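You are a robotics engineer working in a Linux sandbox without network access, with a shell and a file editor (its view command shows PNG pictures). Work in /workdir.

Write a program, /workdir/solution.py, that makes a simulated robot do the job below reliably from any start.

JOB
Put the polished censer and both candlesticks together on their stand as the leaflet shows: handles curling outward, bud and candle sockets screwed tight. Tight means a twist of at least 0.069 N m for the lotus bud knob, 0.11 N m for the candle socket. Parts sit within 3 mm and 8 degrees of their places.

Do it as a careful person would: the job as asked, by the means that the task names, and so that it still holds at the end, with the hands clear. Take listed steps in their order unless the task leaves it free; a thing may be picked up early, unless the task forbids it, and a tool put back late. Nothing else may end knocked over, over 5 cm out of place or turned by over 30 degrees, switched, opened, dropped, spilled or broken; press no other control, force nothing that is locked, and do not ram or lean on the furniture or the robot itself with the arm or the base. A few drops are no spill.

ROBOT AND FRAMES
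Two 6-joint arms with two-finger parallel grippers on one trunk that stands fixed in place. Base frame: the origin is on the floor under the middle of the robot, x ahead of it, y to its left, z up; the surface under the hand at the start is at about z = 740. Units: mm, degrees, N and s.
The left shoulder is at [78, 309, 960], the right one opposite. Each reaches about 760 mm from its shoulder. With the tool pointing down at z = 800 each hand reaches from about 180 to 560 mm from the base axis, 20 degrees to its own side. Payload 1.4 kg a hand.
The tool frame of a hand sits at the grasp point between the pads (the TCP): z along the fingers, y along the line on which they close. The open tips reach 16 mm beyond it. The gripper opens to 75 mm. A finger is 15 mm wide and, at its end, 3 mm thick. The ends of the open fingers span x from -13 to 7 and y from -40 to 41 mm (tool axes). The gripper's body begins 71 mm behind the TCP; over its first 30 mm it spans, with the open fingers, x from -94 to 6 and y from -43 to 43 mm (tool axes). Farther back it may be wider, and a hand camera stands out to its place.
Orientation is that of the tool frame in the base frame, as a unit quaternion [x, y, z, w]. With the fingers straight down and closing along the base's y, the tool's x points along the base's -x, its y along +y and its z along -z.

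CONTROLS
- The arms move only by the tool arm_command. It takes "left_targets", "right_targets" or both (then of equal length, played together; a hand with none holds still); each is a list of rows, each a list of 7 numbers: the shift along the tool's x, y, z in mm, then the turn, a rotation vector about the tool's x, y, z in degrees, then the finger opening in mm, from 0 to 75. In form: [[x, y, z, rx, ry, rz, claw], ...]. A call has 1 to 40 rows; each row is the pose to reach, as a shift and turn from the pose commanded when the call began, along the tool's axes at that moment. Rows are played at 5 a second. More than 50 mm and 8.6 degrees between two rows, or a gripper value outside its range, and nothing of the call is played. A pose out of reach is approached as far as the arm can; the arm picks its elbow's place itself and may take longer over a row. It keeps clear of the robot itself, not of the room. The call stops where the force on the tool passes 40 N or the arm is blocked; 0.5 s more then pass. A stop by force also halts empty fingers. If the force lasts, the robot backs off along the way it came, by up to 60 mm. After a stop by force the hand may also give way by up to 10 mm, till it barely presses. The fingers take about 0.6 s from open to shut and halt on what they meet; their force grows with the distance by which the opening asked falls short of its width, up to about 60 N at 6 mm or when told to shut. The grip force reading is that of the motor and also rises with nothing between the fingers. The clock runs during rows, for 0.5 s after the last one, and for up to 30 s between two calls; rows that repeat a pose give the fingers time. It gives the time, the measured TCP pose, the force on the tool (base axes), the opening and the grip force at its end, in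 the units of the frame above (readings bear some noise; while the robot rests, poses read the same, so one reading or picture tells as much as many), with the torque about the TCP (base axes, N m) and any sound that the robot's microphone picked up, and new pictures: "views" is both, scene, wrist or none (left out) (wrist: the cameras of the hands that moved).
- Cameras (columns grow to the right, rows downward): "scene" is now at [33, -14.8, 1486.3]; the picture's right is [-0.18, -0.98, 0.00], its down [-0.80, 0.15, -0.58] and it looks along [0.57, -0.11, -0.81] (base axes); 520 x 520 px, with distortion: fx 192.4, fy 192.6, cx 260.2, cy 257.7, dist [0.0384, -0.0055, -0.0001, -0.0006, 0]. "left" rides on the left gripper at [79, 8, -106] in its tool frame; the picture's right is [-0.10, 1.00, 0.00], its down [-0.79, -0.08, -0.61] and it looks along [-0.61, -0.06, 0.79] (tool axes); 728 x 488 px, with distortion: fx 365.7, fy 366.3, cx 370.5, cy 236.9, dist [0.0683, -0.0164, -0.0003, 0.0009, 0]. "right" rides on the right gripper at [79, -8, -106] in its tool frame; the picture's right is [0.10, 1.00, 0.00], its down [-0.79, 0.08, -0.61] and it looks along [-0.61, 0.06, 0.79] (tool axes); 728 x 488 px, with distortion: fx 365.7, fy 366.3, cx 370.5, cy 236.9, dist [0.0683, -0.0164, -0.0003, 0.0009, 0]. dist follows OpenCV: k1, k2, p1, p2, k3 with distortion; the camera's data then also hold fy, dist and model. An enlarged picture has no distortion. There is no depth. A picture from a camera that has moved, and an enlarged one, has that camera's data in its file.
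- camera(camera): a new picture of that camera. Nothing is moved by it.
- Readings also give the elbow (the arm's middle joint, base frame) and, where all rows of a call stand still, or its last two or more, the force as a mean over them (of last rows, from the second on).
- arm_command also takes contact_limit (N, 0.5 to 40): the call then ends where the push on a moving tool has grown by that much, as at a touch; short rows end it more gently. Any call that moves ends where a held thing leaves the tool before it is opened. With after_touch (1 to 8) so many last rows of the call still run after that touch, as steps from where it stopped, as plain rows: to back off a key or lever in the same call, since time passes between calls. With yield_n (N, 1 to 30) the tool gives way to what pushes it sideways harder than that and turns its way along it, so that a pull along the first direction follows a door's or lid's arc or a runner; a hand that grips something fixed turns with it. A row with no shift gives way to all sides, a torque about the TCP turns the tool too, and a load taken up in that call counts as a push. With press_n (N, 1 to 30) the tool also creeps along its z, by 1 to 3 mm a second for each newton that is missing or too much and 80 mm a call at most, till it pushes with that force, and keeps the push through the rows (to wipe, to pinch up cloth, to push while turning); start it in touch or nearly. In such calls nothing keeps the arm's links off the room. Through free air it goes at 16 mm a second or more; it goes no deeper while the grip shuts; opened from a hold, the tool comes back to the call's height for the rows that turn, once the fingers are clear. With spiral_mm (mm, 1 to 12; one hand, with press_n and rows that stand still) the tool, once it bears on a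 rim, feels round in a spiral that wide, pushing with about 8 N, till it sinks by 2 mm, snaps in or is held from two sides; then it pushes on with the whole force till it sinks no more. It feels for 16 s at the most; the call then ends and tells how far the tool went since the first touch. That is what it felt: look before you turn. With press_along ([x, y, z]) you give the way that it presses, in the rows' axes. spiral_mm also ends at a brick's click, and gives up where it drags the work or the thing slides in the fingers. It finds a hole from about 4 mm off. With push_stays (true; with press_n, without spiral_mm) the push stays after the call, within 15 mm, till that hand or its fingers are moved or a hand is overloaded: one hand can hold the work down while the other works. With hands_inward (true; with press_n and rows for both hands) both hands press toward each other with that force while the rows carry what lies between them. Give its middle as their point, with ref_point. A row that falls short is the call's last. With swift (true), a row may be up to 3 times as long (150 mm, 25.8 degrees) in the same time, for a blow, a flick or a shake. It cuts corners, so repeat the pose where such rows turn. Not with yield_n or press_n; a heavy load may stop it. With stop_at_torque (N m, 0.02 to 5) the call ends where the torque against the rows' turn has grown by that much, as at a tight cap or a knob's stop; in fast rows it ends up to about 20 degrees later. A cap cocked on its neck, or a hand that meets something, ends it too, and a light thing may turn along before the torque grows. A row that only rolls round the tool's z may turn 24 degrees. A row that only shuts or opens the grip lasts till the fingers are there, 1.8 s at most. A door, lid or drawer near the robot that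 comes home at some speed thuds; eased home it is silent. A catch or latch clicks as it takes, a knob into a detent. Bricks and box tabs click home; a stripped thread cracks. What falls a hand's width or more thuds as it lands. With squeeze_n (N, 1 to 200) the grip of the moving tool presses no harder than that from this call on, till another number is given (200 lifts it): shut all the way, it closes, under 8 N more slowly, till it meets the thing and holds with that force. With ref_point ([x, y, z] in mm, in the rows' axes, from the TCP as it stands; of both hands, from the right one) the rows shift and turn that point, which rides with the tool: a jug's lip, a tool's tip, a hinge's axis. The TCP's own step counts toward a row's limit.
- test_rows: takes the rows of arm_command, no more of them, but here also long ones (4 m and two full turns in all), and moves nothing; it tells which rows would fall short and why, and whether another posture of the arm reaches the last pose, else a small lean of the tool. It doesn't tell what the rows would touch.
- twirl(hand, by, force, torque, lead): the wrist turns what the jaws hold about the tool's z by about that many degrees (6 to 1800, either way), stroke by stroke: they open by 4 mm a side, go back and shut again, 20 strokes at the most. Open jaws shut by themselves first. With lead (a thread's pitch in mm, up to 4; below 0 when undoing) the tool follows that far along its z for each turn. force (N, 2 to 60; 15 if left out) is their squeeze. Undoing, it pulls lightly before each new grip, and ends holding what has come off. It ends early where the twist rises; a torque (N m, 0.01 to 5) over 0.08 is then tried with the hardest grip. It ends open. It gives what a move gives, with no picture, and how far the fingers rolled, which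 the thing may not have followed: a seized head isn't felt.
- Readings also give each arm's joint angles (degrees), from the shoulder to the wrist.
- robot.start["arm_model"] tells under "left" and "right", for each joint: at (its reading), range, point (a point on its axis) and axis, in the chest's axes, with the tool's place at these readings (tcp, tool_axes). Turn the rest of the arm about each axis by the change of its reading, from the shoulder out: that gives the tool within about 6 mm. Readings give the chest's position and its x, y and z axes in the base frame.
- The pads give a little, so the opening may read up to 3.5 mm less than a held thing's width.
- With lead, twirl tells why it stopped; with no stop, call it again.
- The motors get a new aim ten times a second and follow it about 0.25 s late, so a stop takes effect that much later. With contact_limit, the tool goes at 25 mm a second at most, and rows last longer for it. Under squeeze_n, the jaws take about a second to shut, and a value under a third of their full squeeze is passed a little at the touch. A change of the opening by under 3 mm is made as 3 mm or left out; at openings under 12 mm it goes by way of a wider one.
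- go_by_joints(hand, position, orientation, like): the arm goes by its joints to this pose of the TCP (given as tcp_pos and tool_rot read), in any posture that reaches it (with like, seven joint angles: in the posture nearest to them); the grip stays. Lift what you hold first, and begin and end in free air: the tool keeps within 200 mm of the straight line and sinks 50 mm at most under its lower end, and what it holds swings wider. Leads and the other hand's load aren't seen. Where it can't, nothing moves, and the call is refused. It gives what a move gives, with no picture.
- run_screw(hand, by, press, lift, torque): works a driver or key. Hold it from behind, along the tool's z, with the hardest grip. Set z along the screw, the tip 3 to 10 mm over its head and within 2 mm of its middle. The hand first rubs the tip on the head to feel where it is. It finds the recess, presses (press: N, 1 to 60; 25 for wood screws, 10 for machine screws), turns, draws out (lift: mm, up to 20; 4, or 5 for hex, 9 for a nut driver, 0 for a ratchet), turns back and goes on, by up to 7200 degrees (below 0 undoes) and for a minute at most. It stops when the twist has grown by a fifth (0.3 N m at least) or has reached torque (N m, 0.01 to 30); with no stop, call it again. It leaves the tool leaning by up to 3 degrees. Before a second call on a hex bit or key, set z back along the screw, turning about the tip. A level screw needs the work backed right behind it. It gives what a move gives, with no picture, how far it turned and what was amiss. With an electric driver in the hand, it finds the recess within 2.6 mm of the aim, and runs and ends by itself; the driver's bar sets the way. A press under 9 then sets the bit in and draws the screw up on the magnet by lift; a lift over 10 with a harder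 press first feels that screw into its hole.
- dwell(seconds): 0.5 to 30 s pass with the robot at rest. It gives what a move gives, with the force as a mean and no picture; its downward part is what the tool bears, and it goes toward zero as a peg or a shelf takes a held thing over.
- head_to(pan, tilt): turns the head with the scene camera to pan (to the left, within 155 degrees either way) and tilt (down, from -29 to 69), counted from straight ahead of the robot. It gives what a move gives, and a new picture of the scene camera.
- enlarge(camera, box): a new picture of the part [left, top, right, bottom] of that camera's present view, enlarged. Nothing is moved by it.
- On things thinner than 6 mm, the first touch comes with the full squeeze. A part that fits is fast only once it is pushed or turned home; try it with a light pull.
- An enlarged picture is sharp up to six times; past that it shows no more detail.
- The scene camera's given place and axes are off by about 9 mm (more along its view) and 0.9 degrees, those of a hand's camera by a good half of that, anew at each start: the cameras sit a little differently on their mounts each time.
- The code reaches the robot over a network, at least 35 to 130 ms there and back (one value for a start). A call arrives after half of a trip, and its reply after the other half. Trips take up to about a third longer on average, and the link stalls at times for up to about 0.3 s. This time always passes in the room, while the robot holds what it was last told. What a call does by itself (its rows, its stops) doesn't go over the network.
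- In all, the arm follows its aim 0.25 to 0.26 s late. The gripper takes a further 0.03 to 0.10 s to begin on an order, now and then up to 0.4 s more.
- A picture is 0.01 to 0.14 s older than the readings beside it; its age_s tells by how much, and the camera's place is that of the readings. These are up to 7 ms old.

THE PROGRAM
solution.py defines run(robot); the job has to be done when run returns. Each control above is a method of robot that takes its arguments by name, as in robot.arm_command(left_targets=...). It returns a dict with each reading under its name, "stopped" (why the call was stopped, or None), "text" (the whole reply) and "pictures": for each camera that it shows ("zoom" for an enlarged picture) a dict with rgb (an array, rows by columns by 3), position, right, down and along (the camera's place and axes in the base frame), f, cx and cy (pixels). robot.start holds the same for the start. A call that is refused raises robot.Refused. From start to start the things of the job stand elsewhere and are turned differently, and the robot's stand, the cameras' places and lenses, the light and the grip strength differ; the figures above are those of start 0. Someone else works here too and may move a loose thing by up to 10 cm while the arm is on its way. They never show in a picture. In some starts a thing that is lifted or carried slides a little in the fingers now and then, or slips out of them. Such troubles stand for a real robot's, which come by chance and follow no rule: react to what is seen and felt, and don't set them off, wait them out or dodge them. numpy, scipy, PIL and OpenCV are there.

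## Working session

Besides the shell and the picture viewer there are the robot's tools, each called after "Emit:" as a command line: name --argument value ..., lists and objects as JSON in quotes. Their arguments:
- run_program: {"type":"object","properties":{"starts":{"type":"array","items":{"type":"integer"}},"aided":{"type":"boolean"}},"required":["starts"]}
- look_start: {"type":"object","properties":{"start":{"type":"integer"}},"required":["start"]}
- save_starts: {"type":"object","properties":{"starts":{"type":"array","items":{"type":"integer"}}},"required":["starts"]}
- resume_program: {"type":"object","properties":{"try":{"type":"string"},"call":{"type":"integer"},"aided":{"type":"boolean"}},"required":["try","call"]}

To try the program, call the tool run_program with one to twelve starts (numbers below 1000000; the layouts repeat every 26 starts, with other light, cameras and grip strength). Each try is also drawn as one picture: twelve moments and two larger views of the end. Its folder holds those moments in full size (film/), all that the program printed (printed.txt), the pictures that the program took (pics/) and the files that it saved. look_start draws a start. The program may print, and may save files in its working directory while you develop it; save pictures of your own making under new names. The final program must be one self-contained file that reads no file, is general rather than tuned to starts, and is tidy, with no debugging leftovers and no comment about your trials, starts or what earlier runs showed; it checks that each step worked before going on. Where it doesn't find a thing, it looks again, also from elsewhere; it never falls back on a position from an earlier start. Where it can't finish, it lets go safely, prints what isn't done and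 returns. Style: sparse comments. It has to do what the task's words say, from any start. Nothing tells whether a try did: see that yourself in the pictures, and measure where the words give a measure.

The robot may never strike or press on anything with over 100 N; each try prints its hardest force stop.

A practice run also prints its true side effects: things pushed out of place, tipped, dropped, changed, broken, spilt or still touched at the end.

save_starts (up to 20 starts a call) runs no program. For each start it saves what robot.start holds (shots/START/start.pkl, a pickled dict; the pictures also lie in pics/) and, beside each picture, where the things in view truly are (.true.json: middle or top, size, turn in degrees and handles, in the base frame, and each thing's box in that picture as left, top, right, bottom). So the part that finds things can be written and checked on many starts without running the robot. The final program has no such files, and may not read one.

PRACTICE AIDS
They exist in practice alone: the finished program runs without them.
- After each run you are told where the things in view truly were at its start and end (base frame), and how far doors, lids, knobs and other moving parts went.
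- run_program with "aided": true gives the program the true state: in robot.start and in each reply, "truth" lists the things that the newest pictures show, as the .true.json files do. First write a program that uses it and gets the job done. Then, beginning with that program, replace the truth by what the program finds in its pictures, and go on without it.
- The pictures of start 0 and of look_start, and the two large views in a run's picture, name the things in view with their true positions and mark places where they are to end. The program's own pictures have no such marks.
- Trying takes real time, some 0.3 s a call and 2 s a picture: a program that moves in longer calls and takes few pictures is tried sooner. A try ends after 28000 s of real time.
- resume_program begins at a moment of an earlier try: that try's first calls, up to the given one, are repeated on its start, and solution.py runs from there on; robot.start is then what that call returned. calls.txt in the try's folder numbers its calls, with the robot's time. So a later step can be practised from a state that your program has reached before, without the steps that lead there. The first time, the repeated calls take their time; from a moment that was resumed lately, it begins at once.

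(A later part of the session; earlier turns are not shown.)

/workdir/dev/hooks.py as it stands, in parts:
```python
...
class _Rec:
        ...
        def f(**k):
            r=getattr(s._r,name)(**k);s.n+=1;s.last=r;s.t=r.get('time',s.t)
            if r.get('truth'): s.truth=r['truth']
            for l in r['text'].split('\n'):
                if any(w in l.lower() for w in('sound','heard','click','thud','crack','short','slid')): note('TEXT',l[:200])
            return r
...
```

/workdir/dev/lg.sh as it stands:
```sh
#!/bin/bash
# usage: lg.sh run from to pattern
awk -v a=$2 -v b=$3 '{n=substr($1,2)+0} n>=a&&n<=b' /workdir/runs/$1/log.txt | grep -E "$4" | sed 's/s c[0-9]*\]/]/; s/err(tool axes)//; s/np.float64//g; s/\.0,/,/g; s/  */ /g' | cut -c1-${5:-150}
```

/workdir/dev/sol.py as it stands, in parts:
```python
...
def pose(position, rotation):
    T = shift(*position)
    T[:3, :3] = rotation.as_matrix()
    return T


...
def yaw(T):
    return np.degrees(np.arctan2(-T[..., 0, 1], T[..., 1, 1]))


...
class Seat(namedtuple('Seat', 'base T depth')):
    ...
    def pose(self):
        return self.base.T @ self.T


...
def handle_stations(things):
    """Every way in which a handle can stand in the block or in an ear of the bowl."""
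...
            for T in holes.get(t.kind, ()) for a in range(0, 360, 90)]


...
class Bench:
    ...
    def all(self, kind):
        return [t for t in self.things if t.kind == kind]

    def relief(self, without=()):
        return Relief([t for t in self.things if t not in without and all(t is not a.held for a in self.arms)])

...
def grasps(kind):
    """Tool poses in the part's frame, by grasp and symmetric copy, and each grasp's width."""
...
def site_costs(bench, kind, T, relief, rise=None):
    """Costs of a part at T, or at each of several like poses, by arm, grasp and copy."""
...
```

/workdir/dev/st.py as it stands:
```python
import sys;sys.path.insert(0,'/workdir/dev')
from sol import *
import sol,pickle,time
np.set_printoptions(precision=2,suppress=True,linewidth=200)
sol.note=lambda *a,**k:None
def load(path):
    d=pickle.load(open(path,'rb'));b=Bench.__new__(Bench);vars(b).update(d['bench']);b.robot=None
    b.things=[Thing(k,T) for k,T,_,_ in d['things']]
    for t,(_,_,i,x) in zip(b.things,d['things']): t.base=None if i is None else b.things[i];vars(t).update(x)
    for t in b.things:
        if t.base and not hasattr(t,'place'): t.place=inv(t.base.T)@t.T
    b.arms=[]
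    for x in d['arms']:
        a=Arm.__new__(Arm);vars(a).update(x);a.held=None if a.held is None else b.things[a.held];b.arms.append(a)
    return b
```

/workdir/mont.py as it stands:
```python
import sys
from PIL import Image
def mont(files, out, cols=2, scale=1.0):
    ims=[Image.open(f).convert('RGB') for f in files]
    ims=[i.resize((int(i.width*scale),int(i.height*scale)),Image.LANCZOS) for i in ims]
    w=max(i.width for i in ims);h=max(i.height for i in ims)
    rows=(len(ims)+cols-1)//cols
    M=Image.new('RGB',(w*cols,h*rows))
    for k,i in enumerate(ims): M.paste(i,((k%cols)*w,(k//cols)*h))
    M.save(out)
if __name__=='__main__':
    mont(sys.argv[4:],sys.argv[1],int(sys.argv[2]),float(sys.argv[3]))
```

```bash
cd /workdir && python mont.py /tmp/m.jpg 2 0.8 runs/047_start2/a0424.jpg runs/047_start2/a0457.jpg runs/047_start2/o0420.jpg runs/047_start2/o0473.jpg; dev/lg.sh 047_start2 878 2000 "bring|TROUBLE|DONE|AGAIN|entry|seated|TEXT|survey g|set down" 150 | head -90
```

```text
[878 1370] TROUBLE the handle has left the fingers [([403, 18, 872.0], -107, 2), ([514, 393, 743.0], 130, 90)]
[913 1428] entry [-1.86 -0.21 -5.86 0.1 0.96 0.25]
[914 1428] entry [-1.37 -0.31 -4.94 0.11 0.56 0.48]
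[917 1433] seated [-0.38 0.08 0.8 -0.23 0.23 0.38]
[934 1455] survey gone [] new [] missing []
[934 1455] bring handle left 3.48 [609.82 391.31 778.4 ] False
[972 1514] entry [ 0.29 -0.88 0.94 0.3 0.34 -0.17]
[973 1514] entry [ 0.41 -0.37 1.74 0.31 0.27 -0.07]
[993 1541] entry [ 0.69 -0.77 1.18 0.35 0.06 -0.15]
[994 1541] entry [ 1.18 -0.25 1.73 0.25 0.02 0.14]
[1011 1564] entry [-0.33 0.63 -4.6 0.63 0.64 0. ]
[1012 1564] entry [-0.25 0.62 -4.59 0.52 0.58 -0.09]
[1015 1568] seated [-0.18 0.12 0.1 0.07 0.17 -0.02]
[1015 1568] AGAIN
[1021 1580] TROUBLE the handle has left the fingers [([402, 20, 878.0], -107, 0), ([514, 393, 743.0], 130, 90)]
[1046 1608] survey gone [] new ['hand'] missing []
[1046 1608] bring handle left 18.55 [571.51 295.54 746.9 ] True
[1063 1636] set down [-2.33 -0.09 -0.57 0.09 0.84 -0.01] 0 0 18.07 [464.83 273.72 745.64]
[1066 1640] bring handle left 12.43 [477.62 300.01 746.9 ] True
[1108 1702] entry [-1.37 -0.23 -4.69 -0.1 0.6 0.27]
[1109 1702] entry [-1.09 -0.11 -4.06 -0.02 0.37 0.44]
[1112 1707] seated [-0.25 0.03 0.39 0.02 0.28 -0.03]
[1116 1711] DONE handle 0.71 0.98 [([592, 398, 779.0], 3, 0), ([514, 393, 743.0], 130, 90)]
[1116 1711] bring handle left 5.87 [610.17 391.25 778.4 ] False
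[1165 1787] entry [-0.14 0.88 -7.49 0.86 0.7 -0.15]
[1166 1787] entry [-0.09 0.83 -7.56 0.29 0.88 -0.14]
[1169 1792] seated [ 0.31 0.78 -0.7 0.36 0.24 0.18]
[1169 1792] AGAIN
[1175 1803] TROUBLE the handle has left the fingers [([402, 18, 878.0], -107, 1), ([514, 393, 743.0], 130, 90)]
[1200 1831] survey gone [] new ['hand'] missing []
[1200 1831] bring handle left 15.74 [523.27 280.24 746.9 ] True
[1229 1882] entry [-1.62 -0.51 -5.14 0.03 0.5 0.45]
[1230 1882] entry [-1.25 -0.45 -4.43 0.04 0.4 0.63]
[1233 1887] seated [ 0.18 0.39 0.66 -0.45 -0.21 0.06]
[1237 1892] DONE handle 0.69 0.97 [([591, 398, 779.0], 2, 0), ([514, 393, 743.0], 130, 90)]
[1237 1892] bring handle left 5.04 [608.94 391.17 778.4 ] False
[1272 1951] entry [-0.28 0.19 -4.91 0.48 0.61 -0.31]
[1274 1951] entry [ 0.03 0.02 -4.05 0.55 0.52 0.01]
[1277 1956] seated [-0.03 -0.64 0.12 0.06 0.15 0.07]
[1277 1956] AGAIN
[1301 1994] entry [-0.68 -0.08 -5.53 0.52 1.54 0.18]
[1302 1994] entry [-0.15 -0.04 -5.21 0.69 1.36 0.27]
[1305 1999] seated [ 0.21 -0.7 0.45 0.25 0.16 -0.18]
[1305 1999] AGAIN
[1311 2010] TROUBLE the handle has left the fingers [([404, 20, 877.0], -109, 0), ([514, 393, 743.0], 130, 90)]
[1334 2049] entry [-1.18 -0.3 -4.56 -0.2 0.81 -0.21]
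[1335 2049] entry [-1.05 0.01 -3.9 -0.1 0.74 -0.26]
[1338 2054] seated [-0.38 -0.01 0.5 -0.12 0.21 0.24]
[1355 2075] survey gone [] new [] missing []
[1355 2075] bring handle left 3.81 [608.25 390.09 778.4 ] False
[1393 2134] entry [-0.73 1.03 -7.31 0.62 0.68 -0.25]
[1394 2134] entry [-0.23 1.1 -7.14 1.45 0.39 -0.24]
[1397 2139] seated [ 0.65 1.88 -0.48 0.12 -0.17 0.24]
[1397 2139] AGAIN
[1426 2183] entry [-0.88 0.52 -6.28 0.42 0.62 0.02]
[1427 2183] entry [-0.16 0.93 -5.61 0.19 0.52 0.04]
[1430 2187] seated [-0. 0.04 -0.37 0.14 -0.05 -0.08]
[1430 2187] AGAIN
[1436 2199] TROUBLE the handle has left the fingers [([401, 19, 877.0], -109, 1), ([514, 393, 743.0], 130, 90)]
[1461 2232] entry [-0.48 0.74 -5.99 0.53 1.1 -0.21]
[1462 2232] entry [-0.5 0.73 -6. 0.49 1.04 -0.26]
[1465 2237] seated [-0.58 0.52 -0.28 0.2 0.08 0.04]
[1465 2237] AGAIN
[1488 2273] entry [-0.8 0.35 -4.57 0.45 0.67 -0.08]
[1489 2273] entry [-0.46 0.5 -4.33 0.37 0.6 -0.04]
[1492 2278] seated [-0.35 -0.17 0.01 0.06 0.21 0.06]
[1492 2278] AGAIN
[1517 2317] entry [-0.12 0.43 -5.13 0.7 1.19 -0.21]
[1518 2317] entry [-0.45 0.52 -5.17 0.26 1.42 -0.04]
[1521 2321] seated [-0.45 0.3 -0.04 0.12 0.16 0.17]
[1537 2343] survey gone [] new [] missing []
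[1537 2343] TROUBLE no handle is within reach [([403, 19, 843.0], -110, 0), ([514, 393, 743.0], 130, 90)]
[1548 2349] survey gone [] new [] missing []
[1548 2349] TROUBLE no handle is within reach [([403, 19, 843.0], -110, 0), ([514, 393, 743.0], 130, 90)]
[1559 2354] survey gone [] new [] missing []
[1559 2354] bring handle left 125.00 [531.98 385.56 743.2 ] True
[1575 2381] set down [-4.08 0.84 -1.85 0.09 0.97 0. ] 0 0 114.06 [500.05 328.7 743.2 ]
[1578 2386] TROUBLE no handle is within reach [([403, 19, 843.0], -110, 0), ([490, 309, 743.0], 0, 90)]
[1591 2397] survey gone [] new [] missing []
[1611 2425] survey gone [] new ['hand'] missing []
[1611 2425] bring handle left 104.58 [524.38 289.8 743.2 ] True
[1663 2500] TROUBLE the left arm stopped in row 3 (left hand): the held thing left the tool; the commanded pose is now the measured one [([405, 19, 84
[1683 2526] survey gone [] new ['hand'] missing []
[1683 2526] bring handle left 125.85 [352.93 146.14 743.2 ] True
[1699 2557] set down [-1.59 -1.87 -0.73 -0.35 0.19 -0. ] 0 0 114.56 [532.97 370.12 743.2 ]
[1702 2561] bring handle left 75.14 [508.37 387.94 743.2 ] True
[1713 2579] TROUBLE the handle has left the fingers [([405, 19, 843.0], -107, 0), ([496, 389, 770.0], -152, 90)]
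[1725 2594] set down [-2.85 -1.12 0.39 -0.18 0.79 0.06] 0 0 4.29 [519.95 331.3 743.2 ]
[1739 2606] survey gone [] new [] missing []
[1739 2606] bring handle left 106.39 [506.61 355.79 743.2 ] True
```

View /tmp/m.jpg

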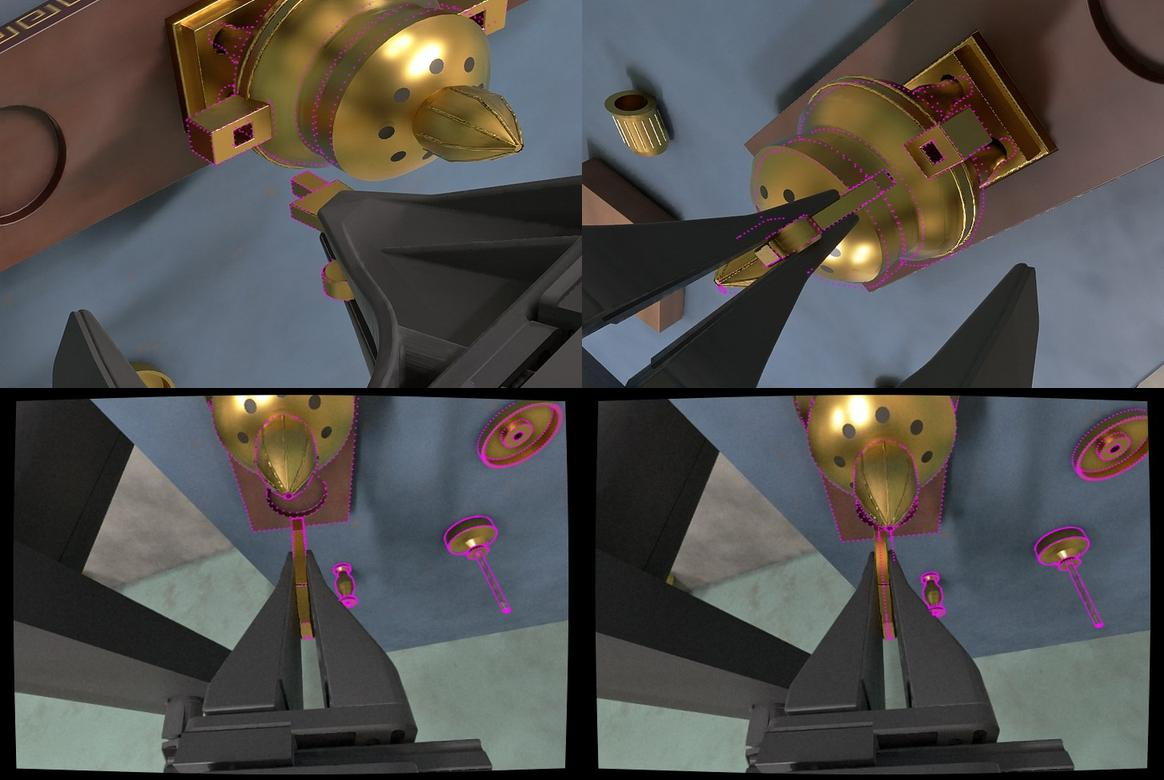

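```bash
cd /workdir && dev/lg.sh 047_start2 1521 2000 "bring|TROUBLE|DONE|AGAIN|entry|seated|TEXT|survey g|set down|picked|shove|held|over" 230 | head -90; sed -n 60,230p src/b_shapes.py
```

```text
[1521 2321] seated [-0.45 0.3 -0.04 0.12 0.16 0.17]
[1537 2343] survey gone [] new [] missing []
[1537 2343] TROUBLE no handle is within reach [([403, 19, 843.0], -110, 0), ([514, 393, 743.0], 130, 90)]
[1548 2349] survey gone [] new [] missing []
[1548 2349] TROUBLE no handle is within reach [([403, 19, 843.0], -110, 0), ([514, 393, 743.0], 130, 90)]
[1559 2354] survey gone [] new [] missing []
[1559 2354] bring handle left 125.00 [531.98 385.56 743.2 ] True
[1568 2369] picked handle [-0.13 -0.02 0.45 0.01 0.2 -0.01] 14.40 14
[1570 2370] held handle gap 14.4 [0.5 0.5 0.3] tilt 90 90
[1573 2378] held handle gap 14.4 [-0.6 -0.6 2.6] tilt 90 91
[1575 2381] set down [-4.08 0.84 -1.85 0.09 0.97 0. ] 0 0 114.06 [500.05 328.7 743.2 ]
[1578 2386] TROUBLE no handle is within reach [([403, 19, 843.0], -110, 0), ([490, 309, 743.0], 0, 90)]
[1591 2397] survey gone [] new [] missing []
[1591 2397] shove handle left [471.7 327.37 761.06] [511.29 287.77 761.06] 10.00
[1611 2425] survey gone [] new ['hand'] missing []
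[1611 2425] bring handle left 104.58 [524.38 289.8 743.2 ] True
[1620 2440] picked handle [ 0.34 0.05 0.1 -0.36 0.3 0.06] 12.70 14
[1622 2442] held handle gap 12.7 [ 2.9 0.8 -4. ] tilt 88 90
[1625 2449] held handle gap 12.7 [ 2.4 -0.5 -3.6] tilt 1 3
[1635 2467] over [-0.04 0.97 5.4 0.4 0.2 0.25] left [-1.73 1.09 0.66]
[1645 2479] over [ 2.87 -0.44 5.45 -0.28 -0.74 0.34] left [ 0.83 -0.3 -0.31]
[1651 2485] over [ 1.24 -0.48 3.6 -1.55 -0.71 0.96] left [-0.04 -0.39 0.01]
[1662 2498] over [ 0.81 -0.08 1.35 -1.31 -0.19 1.28] left [ 0.28 -0.04 -0.1 ]
[1663 2500] TROUBLE the left arm stopped in row 3 (left hand): the held thing left the tool; the commanded pose is now the measured one [([405, 19, 843.0], -107, 1), ([341, 142, 750.0], 56, 93)]
[1683 2526] survey gone [] new ['hand'] missing []
[1683 2526] bring handle left 125.85 [352.93 146.14 743.2 ] True
[1692 2542] picked handle [-0.25 0.59 0.81 0.23 0.16 0.04] 14.40 14
[1694 2544] held handle gap 14.4 [ 0.1 -0.4 0.7] tilt 90 90
[1697 2553] held handle gap 14.4 [-0.3 -0. 1.1] tilt 90 90
[1699 2557] set down [-1.59 -1.87 -0.73 -0.35 0.19 -0. ] 0 0 114.56 [532.97 370.12 743.2 ]
[1702 2561] bring handle left 75.14 [508.37 387.94 743.2 ] True
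[1711 2577] picked handle [ 0.11 0.66 0.65 0.51 -0.19 -0.08] 13.00 14
[1713 2579] held handle gap 13.0 [ 5.4 0.8 -2.2] tilt 89 90
[1713 2579] TROUBLE the handle has left the fingers [([405, 19, 843.0], -107, 0), ([496, 389, 770.0], -152, 90)]
[1718 2584] held handle SLID gap 13.0 [ 4.1 1.1 -5.7] tilt 89 90
[1721 2588] held handle gap 13.0 [ 4.3 -0. -4.3] tilt 90 91
[1725 2594] set down [-2.85 -1.12 0.39 -0.18 0.79 0.06] 0 0 4.29 [519.95 331.3 743.2 ]
[1739 2606] survey gone [] new [] missing []
[1739 2606] bring handle left 106.39 [506.61 355.79 743.2 ] True
[1748 2623] picked handle [ 0.09 1.05 0.26 0.21 0.27 -0.25] 12.50 14
[1750 2625] held handle gap 12.5 [ 3.3 0.2 -4. ] tilt 89 90
[1753 2634] held handle SLID gap 12.5 [-0.4 -0.6 -0.5] tilt 1 3
[1763 2653] over [-1.47 1.37 3.75 0.23 0.57 0.15] left [-2.49 1.43 0.94]
[1770 2661] over [ 1.07 0.03 2.61 -0.54 -0.34 0.3 ] left [ 0.11 0.08 -0.04]
[1772 2664] entry [-0.96 0.2 -6.26 -0.46 0.61 0.3 ]
[1773 2664] entry [-0.38 0.21 -6.37 -0.46 0.47 0.33]
[1776 2668] seated [-0.63 -0.77 0.42 -0.74 0.73 0.4 ]
[1776 2668] AGAIN
[1782 2680] held handle gap 12.5 [-0.5 -0.1 -1. ] tilt 1 1
[1792 2698] over [ 0.06 1.96 4.63 0.49 0.04 -0.22] left [-1.42 2.03 0.56]
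[1799 2706] over [ 3.24 -0.48 8.52 -0.41 -0.28 -0.04] left [ 0.18 -0.32 -0.07]
[1809 2719] entry [-0.87 -0.21 -6.08 -0.48 1.21 -0.35]
[1810 2719] entry [ 0.09 -0.05 -6.2 -0.53 1.08 -0.46]
[1813 2723] seated [-0.53 -1.05 0.03 -0.7 0.64 0.13]
[1813 2723] AGAIN
[1819 2735] held handle gap 12.5 [ 0.4 -1. -0.3] tilt 1 1
[1829 2754] over [-0.5 0.89 4.31 0.61 0.11 -0.38] left [-1.82 0.96 0.69]
[1843 2770] over [ 0.95 -0.38 3.24 -0.17 -0.34 -0.41] left [-0.21 -0.32 0.07]
[1846 2774] entry [-1.16 -0.29 -5.31 -0.1 0.77 -0.34]
[1847 2774] entry [-0.53 0.17 -5.08 -0.05 0.42 -0.54]
[1850 2779] seated [-1.33 -1.63 0.39 -0.79 0.71 0.3 ]
[1854 2783] DONE handle 0.57 0.06 [([406, 19, 843.0], -106, 0), ([442, 109, 843.0], -15, 0)]
[1854 2783] TROUBLE no handle is within reach [([406, 19, 843.0], -106, 0), ([442, 109, 843.0], -15, 0)]
[1869 2800] survey gone [] new [] missing []
[1869 2800] TROUBLE no handle is within reach [([406, 19, 843.0], -106, 0), ([442, 109, 843.0], -15, 0)]
[1880 2805] survey gone [] new [] missing []
[1880 2805] TROUBLE no handle is within reach [([406, 19, 843.0], -106, 0), ([442, 109, 843.0], -15, 0)]
[1891 2811] survey gone [] new [] missing []
[1891 2811] TROUBLE no handle is within reach [([406, 19, 843.0], -106, 0), ([442, 109, 843.0], -15, 0)]
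[1902 2816] survey gone [] new [] missing []
[1902 2816] TROUBLE no handle is within reach [([406, 19, 843.0], -106, 0), ([442, 109, 843.0], -15, 0)]
[1913 2822] survey gone [] new [] missing []
[1913 2822] TROUBLE no handle is within reach [([406, 19, 843.0], -106, 0), ([442, 109, 843.0], -15, 0)]
[1924 2828] survey gone [] new [] missing []
[1924 2828] TROUBLE no handle is within reach [([406, 19, 843.0], -106, 0), ([442, 109, 843.0], -15, 0)]
[1935 2834] survey gone [] new [] missing []
            hole = L[-1, 0, 2] < L[0, 0, 2]
            L = L[::-1] if hole else L
            z, inset = L[:, 0, 2], (-1 if hole else .8) * self.cell
            for k, layer in enumerate(grid):
                h = self.origin[2] + k * self.cell
                if z[0] + inset <= h <= z[-1] - inset:
                    u = np.interp(h, z, np.arange(len(z)))
                    j = min(int(u), len(z) - 2)
                    ring = (L[j] + (L[j + 1] - L[j]) * (u - j) - self.origin)[:, :2] / self.cell
                    cv2.fillPoly(layer, [np.round(ring * 16).astype(np.int32)], int(not hole), shift=4)
        self.grid = np.array([cv2.erode(layer, np.ones((3, 3))) for layer in grid], bool)

    def _sample_skin(self):
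        padded = np.pad(self.grid, 1)
        inner = np.logical_and.reduce([np.roll(padded, s, a) for s in (-1, 1) for a in range(3)])[1:-1, 1:-1, 1:-1]
        X = np.r_[self.points, np.argwhere(self.grid & ~inner)[:, ::-1] * self.cell + self.origin]
        self.skin, self.rough = (X[np.unique(np.floor(X / d), axis=0, return_index=True)[1]]
                                 for d in (max(3, 2 * self.cell), 9))

    def around(self, X, radius):
        """The shape with only those of its edges that lie near a point."""
        part, near = copy(self), norm(self.points - X, axis=1) < radius
        for name in 'points', 'tangent', 'face_a', 'face_b', 'length', 'tinted', 'sharp':
            setattr(part, name, getattr(self, name)[near])
        return part

    def hides(self, T, X, eye):
        """Which of the points X the shape, standing at T, hides from the eye."""
        X = (X - T[:3, 3]) @ T[:3, :3]
        ray = (eye - T[:3, 3]) @ T[:3, :3] - X
        far = norm(ray, axis=1)
        ray = ray / far[:, None] + 1e-9
        a, b = (self.lo - X) / ray, (self.hi - X) / ray
        t0 = np.maximum(np.minimum(a, b).max(1), 2.4 * self.cell)
        t1 = np.minimum(np.maximum(a, b).min(1), far)
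        hidden = t1 > t0
        t = t0[hidden, None] + (t1 - t0)[hidden, None] * np.linspace(0, 1, 48) ** 1.3
        at = (X[hidden, None] + ray[hidden, None] * t[..., None] - self.origin) / self.cell + .5
        at = np.clip(at.astype(np.int32), 0, np.array(self.grid.shape[::-1]) - 1)
        hidden[hidden] = self.grid[at[..., 2], at[..., 1], at[..., 0]].any(1)
        return hidden


LEGS = [(x, y) for x in (-21, 21) for y in (-14, 14)]
EAR, PEG, RECESS, HOLES = 44, 12.3, 115, (-28, 28)
SHAPES = {
    'stand': Shape([slab([(155, 48, 0), (155, 48, 25)]), slab([(36.6, 26.6, 25), (36.6, 26.6, 19)])]
                   + [lathe([(26.7, 25), (26.7, 19)], x) for x in (-RECESS, RECESS)], 'wood', step=2.5, cell=1),
    'block': Shape([slab([(60, 35, 0), (60, 35, 22)])] + [slab([(3.4, 3.4, 22), (3.4, 3.4, 9)], x) for x in HOLES],
                   'wood', step=2, cell=1),
    'leaflet': Shape([boxes([(-211, 211, -91, -80, 0), (-211, 211, 91, 102, 266)])], 'paper', step=6, cell=3),
    'plinth': Shape([slab([(35, 25, 0), (36, 26, 1), (36, 26, 12), (35.4, 25.4, 12.7)]),
                     slab([(33, 24, 12.7), (33, 24, 22)])] + [lathe([(5.15, 22), (5.15, 15)], *p) for p in LEGS]),
    'bowl': Shape([lathe([(14.6, 17.9), (32.7, 28.8), (36.5, 37.8), (36.5, 43.6), (33.9, 51.9), (27.4, 58.1),
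                          (27, 68.8)])]
                  + [lathe([(2, 0), (3.9, 1.4), (3.9, 10.6), (7, 21.5), (7, 24)], *p) for p in LEGS]
                  + [slab([(11.9, 7, 36.4), (11.9, 7, 52.7)], x) for x in (-EAR, EAR)]
                  + [lathe([(23.9, 68.8), (23.9, 30)])]
                  + [slab([(3.4, 3.3, 52.7), (3.4, 3.3, 40)], x) for x in (-EAR, EAR)]),
    'lid': Shape([lathe([(21.5, 0), (23.4, 2), (23.4, 6.5)]),
                  lathe([(28, 6), (28, 15), (22, 22), (10, 27), (2.5, 27.7)]),
                  lathe([(2.5, 27.4), (2.5, 35.6), (1.5, 36.6)])], steel=[2]),
    'bud': Shape([lathe([(8.9, 0), (10.7, 4.2), (10.7, 15.3), (7.3, 23.3), (1.2, 31.6)]),
                  lathe([(2.8, 11), (2.8, 1), (3.8, 0)])], step=.8),
    'handle': Shape([slab([(2, 2, 0), (2.9, 2.9, 1.3), (2.9, 2.9, PEG)]),
                     plate([(-5.7, 10.7, PEG), (-3.9, 7.9, 36.5), (-3.5, 12.9, 42), (-1.6, 15.6, 45.1), (.3, 13.4, 48.2),
                            (1.9, 12.8, 50.8), (3.7, 13.5, 53.7), (5.1, 15.5, 56), (17.5, 17.7, 57.4)], 2.9),
                     plate([(19.2 - 6.4 * np.cos(a), 19.2 + 6.4 * np.cos(a), 50.8 + 6.4 * np.sin(a))
                            for a in np.linspace(-1.4, 1.4, 9)], 3.2)], step=.8, crease=21.5),
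    'foot': Shape([lathe([(25, 0), (26, 1), (26, 15), (15, 21), (9, 28.5), (11, 33.3)]),
                   lathe([(3, 33.3), (3, 107.3), (1.8, 108.5)])], steel=[1]),
    'stem': Shape([lathe([(11.5, 0), (11.5, 4), (7, 8), (7.5, 13), (12, 21), (12, 34), (7.5, 42), (7, 47), (11.5, 51),
                          (11.5, 55)]), lathe([(4.8, 55), (3.6, 54), (3.6, 0)])]),
    'dish': Shape([lathe([(22, 0), (28, 4), (28, 13)]), lathe([(26, 13), (26, 4), (20, 3.5)]),
                   lathe([(10, 3.5), (10, 10)]), lathe([(3.6, 10), (3.6, 0)])]),
    'socket': Shape([lathe([(9, 0), (11, 5), (11, 27), (12.5, 30)]), lathe([(8, 30), (8, 15)]),
                     lathe([(3.3, 11), (3.3, 1), (4.4, 0)])], step=.8),
}
NEEDED = Counter(stand=1, block=1, leaflet=1, plinth=1, bowl=1, lid=1, bud=1, handle=2, foot=2, stem=2, dish=2,
                 socket=2)
ROUND = {'lid', 'bud', 'foot', 'stem', 'dish', 'socket'}
SCREWED = {'bud', 'socket'}
ROLLING = {'bud', 'socket', 'stem'}
FALLEN = {'bud': [ry(90), ry(113)], 'socket': [ry(87), ry(180)], 'stem': [ry(90)], 'bowl': [rx(62), ry(47.5)],
          'handle': [rx(90), rx(-90), ry(68.5), ry(-94)], 'foot': [ry(104), ry(90)]}

# A finger's sections from its root to its tip: z, back x, front x, inner y, outer y.
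FINGER = np.array([(-71, -94, 8, 2.5, 28), (-44, -58.9, 7.2, 2.5, 18.4), (-29.7, -42.2, 7.2, .7, 12.5),
                   (-13.1, -28.8, 6.8, 0, 6.2), (14, -9.1, 6.1, 0, 1.9), (16, -4.6, 3.8, 0, .7)])


def finger_loft(side, gap=0, grow=0):
    rings = [[(front + grow, inner - grow, z), (front + grow, outer + grow, z),
              (back - grow, (outer if z > 0 else .7 * outer) + grow, z), (back - grow, inner - grow, z)][::side]
             for z, back, front, inner, outer in FINGER]
    L = (np.array(rings) + [0, gap / 2, 0]) * [1, side, 1]
    L[-1, :, 2] += grow
    return L


FINGER_SHAPES = {side: Shape([finger_loft(side, grow=.8)], None, step=4, cell=1) for side in (1, -1)}
PALM_SHAPE = Shape([slab([(55, 100, -110), (55, 100, -58)], -42)], None, step=20, cell=4)


class Body:
    """A shape at a pose. With a covariance, a fit may move it; it also follows its base."""

    def __init__(self, shape, T, cov=None, base=None):
        self.shape, self.T, self.cov, self.base = shape, T, cov, base
        self.score = self.seen = self.contrast = 0

    @property
    def centre(self):
        return apply(self.T, self.shape.mid)

    def chain(self):
        """The body and all that it rests on."""
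        return [self] + (self.base.chain() if self.base else [])


class Thing(Body):
    def __init__(self, kind, T):
        super().__init__(SHAPES[kind], T)
        self.kind, self.home = kind, kind == 'stand'
        self.lifts, self.turned, self.twists = 0, 0, []

    def sit(self, base, place):
        self.T, self.base, self.place = base.T @ place, base, place
        self.home = self.kind not in SCREWED and any(
            base.kind == STEPS[self.kind][0] and abs(T @ symmetries(self.kind) - place).max((1, 2)).min() < .01
            for T in STEPS[self.kind][1])


def symmetries(kind):
    return rz(np.arange(0, 360, 15 if kind in ROUND else 360 if kind == 'handle' else 180))


def resting(kind, T, height=TABLE):
    """T, raised or lowered till the shape stands on a level surface."""
    return shift(z=height - apply(T, SHAPES[kind].corners)[:, 2].min()) @ T


# The leaflet's steps: a part, what it goes on, its places there and how deep it sinks into them.
STEPS = {'plinth': ('stand', [shift(z=19)], 6), 'bowl': ('plinth', [shift(z=15)], 7), 'lid': ('bowl', [shift(z=62.8)], 6),
         'bud': ('lid', [shift(z=27.4)], 9.2), 'handle': ('bowl', [rz(a) @ shift(EAR, 0, 52.7 - PEG) for a in (0, 180)], PEG),
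         'foot': ('stand', [shift(x, 0, 19) for x in (-RECESS, RECESS)], 6), 'stem': ('foot', [shift(z=33.3)], 75.2),
         'dish': ('foot', [shift(z=88.3)], 20.2), 'socket': ('foot', [shift(z=98.3)], 10.2)}


class Seat(namedtuple('Seat', 'base T depth')):
    @property
    def pose(self):
        return self.base.T @ self.T


def occupant(things, seat):
    return next((t for t in things if t.base is seat.base and norm((t.T - seat.pose)[:3, 3]) < 7), None)


def open_seats(things, kind):
    """The seats that still lack their part, from right to left."""
    base_kind, places, depth = STEPS[kind]
    seats = [Seat(t, T, depth) for t in things if t.kind == base_kind and t.home for T in places]
    return sorted((s for s in seats if not getattr(occupant(things, s), 'home', False)), key=lambda s: s.pose[1, 3])


def handle_stations(things):
    """Every way in which a handle can stand in the block or in an ear of the bowl."""
    holes = {'block': [shift(x, 0, 22 - PEG) for x in HOLES], 'bowl': STEPS['handle'][1]}
    return [Seat(t, T @ rz(a), PEG) for t in things if t.kind == 'block' or t.home
            for T in holes.get(t.kind, ()) for a in range(0, 360, 90)]
```

```bash
cd /workdir && ls runs/047_start2/state* runs/047_start5/state* && cat > dev/t_flat.py <<'E'
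from st import *
for run in sys.argv[1:]:
    b=load(f'/workdir/runs/{run}/state_5.pkl');b.setbacks=0
    hs=b.all('handle');h=hs[0];b.things.remove(hs[1])
    print(run,'block',b.all('block')[0].T[:2,3],yaw(b.all('block')[0].T),'bowl',b.all('bowl')[0].T[:2,3],yaw(b.all('bowl')[0].T))
    G,w=grasps('handle');rel=b.relief([h])
    for s in handle_stations(b.things):
        for sb in (0,2):
            b.setbacks=sb
            c=site_costs(b,'handle',s.pose,rel).min(-1)
            e=np.where(w>6,c,np.inf);f=np.where(w==6,c,np.inf)
            a,g=np.unravel_index(e.argmin(),e.shape)
            print(s.base.kind,s.pose[:2,3].round(),round(yaw(s.pose)),'edge',e.min(1).round(1),'face',f.min(1).round(1),end=' | ')
        print()
E
cd dev && OPENBLAS_NUM_THREADS=1 python t_flat.py 047_start2 047_start5
```

```text
runs/047_start2/state_1.pkl
runs/047_start2/state_2.pkl
runs/047_start2/state_3.pkl
runs/047_start2/state_4.pkl
runs/047_start2/state_5.pkl
runs/047_start2/state_6.pkl
runs/047_start5/state_1.pkl
runs/047_start5/state_10.pkl
runs/047_start5/state_11.pkl
runs/047_start5/state_12.pkl
runs/047_start5/state_13.pkl
runs/047_start5/state_14.pkl
runs/047_start5/state_15.pkl
runs/047_start5/state_2.pkl
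runs/047_start5/state_3.pkl
runs/047_start5/state_4.pkl
runs/047_start5/state_5.pkl
runs/047_start5/state_6.pkl
runs/047_start5/state_7.pkl
runs/047_start5/state_8.pkl
runs/047_start5/state_9.pkl
047_start2 block [600.47 421.83] 94.96563338668123 bowl [436.78  61.61] 72.78416803244785
block [603. 394.] 95 edge [12.8  inf] face [inf inf] | block [603. 394.] 95 edge [12.8  inf] face [inf inf] | 
block [603. 394.] -175 edge [inf inf] face [0.2 inf] | block [603. 394.] -175 edge [inf inf] face [0.4 inf] | 
block [603. 394.] -85 edge [12.8  inf] face [inf inf] | block [603. 394.] -85 edge [13.5  inf] face [inf inf] | 
block [603. 394.] 5 edge [inf inf] face [0.2 inf] | block [603. 394.] 5 edge [inf inf] face [0.4 inf] | 
block [598. 450.] 95 edge [12.9  inf] face [inf inf] | block [598. 450.] 95 edge [13.4  inf] face [inf inf] | 
block [598. 450.] -175 edge [inf inf] face [0.2 inf] | block [598. 450.] -175 edge [inf inf] face [0.5 inf] | 
block [598. 450.] -85 edge [12.8  inf] face [inf inf] | block [598. 450.] -85 edge [13.3  inf] face [inf inf] | 
block [598. 450.] 5 edge [inf inf] face [0.3 inf] | block [598. 450.] 5 edge [inf inf] face [0.6 inf] | 
bowl [450. 104.] 73 edge [inf inf] face [0.7 2.6] | bowl [450. 104.] 73 edge [inf inf] face [0.9 3.3] | 
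bowl [450. 104.] 163 edge [14.2  inf] face [inf inf] | bowl [450. 104.] 163 edge [14.7  inf] face [17.7 21.9] | 
bowl [450. 104.] -107 edge [inf inf] face [0.9 inf] | bowl [450. 104.] -107 edge [inf inf] face [1.1 inf] | 
bowl [450. 104.] -17 edge [14.2  inf] face [inf inf] | bowl [450. 104.] -17 edge [14.7  inf] face [inf inf] | 
bowl [424.  20.] -107 edge [inf inf] face [0.4 0.1] | bowl [424.  20.] -107 edge [inf inf] face [0.7 0.4] | 
bowl [424.  20.] -17 edge [ inf 12.5] face [inf inf] | bowl [424.  20.] -17 edge [ inf 12.6] face [17.4 18.1] | 
bowl [424.  20.] 73 edge [inf inf] face [0.4 0.3] | bowl [424.  20.] 73 edge [inf inf] face [0.8 0.8] | 
bowl [424.  20.] 163 edge [ inf 12.5] face [inf inf] | bowl [424.  20.] 163 edge [ inf 13.3] face [17.3 17.5] | 
047_start5 block [604.34 279.87] 79.38155316587138 bowl [377.19 159.37] 83.73426785700165
block [599. 252.] 79 edge [inf inf] face [2.4 inf] | block [599. 252.] 79 edge [inf inf] face [2.6 inf] | 
block [599. 252.] 169 edge [inf inf] face [0.1 inf] | block [599. 252.] 169 edge [inf inf] face [0.3 inf] | 
block [599. 252.] -101 edge [inf inf] face [2.4 inf] | block [599. 252.] -101 edge [inf inf] face [2.8 inf] | 
block [599. 252.] -11 edge [inf inf] face [0.1 inf] | block [599. 252.] -11 edge [inf inf] face [0.1 inf] | 
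block [609. 307.] 79 edge [inf inf] face [2.5 inf] | block [609. 307.] 79 edge [inf inf] face [2.6 inf] | 
block [609. 307.] 169 edge [inf inf] face [0.1 inf] | block [609. 307.] 169 edge [inf inf] face [0.5 inf] | 
block [609. 307.] -101 edge [inf inf] face [2.5 inf] | block [609. 307.] -101 edge [inf inf] face [2.7 inf] | 
block [609. 307.] -11 edge [inf inf] face [0.1 inf] | block [609. 307.] -11 edge [inf inf] face [0.5 inf] | 
bowl [382. 203.] 84 edge [inf inf] face [0.7 inf] | bowl [382. 203.] 84 edge [inf inf] face [ 1. inf] | 
bowl [382. 203.] 174 edge [16.3  inf] face [inf inf] | bowl [382. 203.] 174 edge [16.8  inf] face [18.6  inf] | 
bowl [382. 203.] -96 edge [inf inf] face [0.9 inf] | bowl [382. 203.] -96 edge [inf inf] face [1.3 inf] | 
bowl [382. 203.] -6 edge [16.3  inf] face [inf inf] | bowl [382. 203.] -6 edge [16.7  inf] face [inf inf] | 
bowl [372. 116.] -96 edge [inf inf] face [0.4 0.4] | bowl [372. 116.] -96 edge [inf inf] face [0.4 0.9] | 
bowl [372. 116.] -6 edge [ inf 12.5] face [inf inf] | bowl [372. 116.] -6 edge [ inf 13.2] face [18.2 19.1] | 
bowl [372. 116.] 84 edge [inf inf] face [0.4 0.4] | bowl [372. 116.] 84 edge [inf inf] face [0.6 0.9] | 
bowl [372. 116.] 174 edge [ inf 12.5] face [inf inf] | bowl [372. 116.] 174 edge [inf 13.] face [17.3 19.4] | 
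```

```bash
cd /workdir && dev/lg.sh 047_start2 64 165 "look|TROUBLE|held|surv" 170; echo; grep -n "TROUBLE" runs/047_start13/log.txt | cut -c1-200
```

```text
[72 150] look right False d [-0.1 0.1 0.1 0.1 0.1 -0.1] stan0.24/0.0 lid0.34/0.4 foot0.79/0.8 bud0.45/0.6
[72 150] TROUBLE the bud is not where it was [([634, 31, 751.0], 29, 0)]
[85 161] survey gone [('bud', (0.14), (0.27))] new ['bud'] missing []
[88 185] look right True d [ 3.2 -0.6 0.2 -0.3 0. -0.5] stan0.33/0.0 foot0.79/0.7 bud0.44/0.7
[90 187] look right True d [ 0.7 0.6 0.2 -0.1 0.1 0.2] stan0.69/0.1 bud0.53/0.5
[93 190] look right True d [-0.4 0.3 0.5 0.1 -0. 0.1] stan0.67/0.1 bud0.59/0.4
[96 193] look right True d [ 0.3 -0.4 -0.3 -0.1 0. -0.1] stan0.74/0.0
[96 193] held bud gap 19.7 [-1.8 1. 0.9] tilt 90 89
[99 199] look right True d [ 0.3 -0.3 -0. 0.3 0.1 0.4] stan0.59/0.6 stem0.74/0.5
[99 199] held bud gap 19.7 [-2. -0.2 2.9] tilt 15 15
[109 232] look left True d [-0.6 -0.2 -1.1 0.1 -0.1 -0.1] stan0.65/0.6 plin0.77/0.6 dish0.71/0.6 sock0.73/0.8
[111 234] look left True d [ 0.3 0.4 0.3 0.1 -0.1 0.1] stan0.64/0.6 plin0.80/0.7 dish0.74/0.7 sock0.72/0.8
[116 240] look left True d [-0. -0.2 -0. -0. -0. 0. ] stan0.63/0.6 plin0.83/0.7 dish0.72/0.7 sock0.73/0.8
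[119 244] look left True d [-0.5 0.6 -0.9 0.2 0.2 0.1] plin0.71/0.6 dish0.71/0.7 sock0.71/0.8
[119 244] held stand gap 51.1 [ 2.7 1. -1.3] tilt 1 1
[122 247] look left True d [ 0.3 -0. 0.3 0.1 -0.1 -0. ] plin0.75/0.6 foot0.87/0.9
[122 247] held stand gap 51.1 [ 3. 1. -0.3] tilt 1 1
[140 263] survey gone [('bud', (0.14), (0.31))] new ['bud'] missing []
[143 275] look right True d [ 0.3 -0.9 -3.5 -0.4 0.5 -0.1] stem0.56/0.9 plin0.66/0.5
[145 277] look right True d [0.3 0.2 0.6 0. 0. 0. ] stem0.79/0.9 plin0.63/0.4
[148 280] look right True d [-0.1 -0. 0.2 0. -0. -0. ] stem0.73/0.9 plin0.67/0.4
[151 284] look right False d [-0.1 -0. 0.1 0. -0. 0. ] stem0.28/0.3
[151 284] held plinth gap 47.5 None tilt 1 1
[154 288] look right True d [ 0.8 -1.1 -1.4 -0.2 -0. -0.2] stan0.44/0.1 hand0.60/0.8 stem0.68/0.9 sock0.47/0.9 foot0.65/0.9
[154 288] TROUBLE the stand is not where it was [([421, 67, 800.0], 72, 0)]
[159 294] look right True d [-0.1 0. -0.9 -0.1 0.1 0. ] stan0.64/0.6 stem0.68/0.9 sock0.50/0.8 foot0.70/0.9
[159 294] held plinth gap 47.5 [-1.2 0.8 1.1] tilt 0 0
[162 297] look right True d [-0.5 -0. 0.1 0.1 -0.1 0.2] stan0.72/0.0 stem0.77/0.9 dish0.61/0.9
[162 297] held plinth gap 47.5 [0.4 0.7 0.4] tilt 0 0

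369:[582 1023s c124] TROUBLE the foot is not where it was [([448.0, 55.0, 812.0], -7.0, 0), ([365.0, -276.0, 794.0], 139.0, 0)]
380:[600 1050s c126] TROUBLE the foot is not where it was [([448.0, 55.0, 812.0], -7.0, 0), ([365.0, -276.0, 794.0], 139.0, 0)]
```

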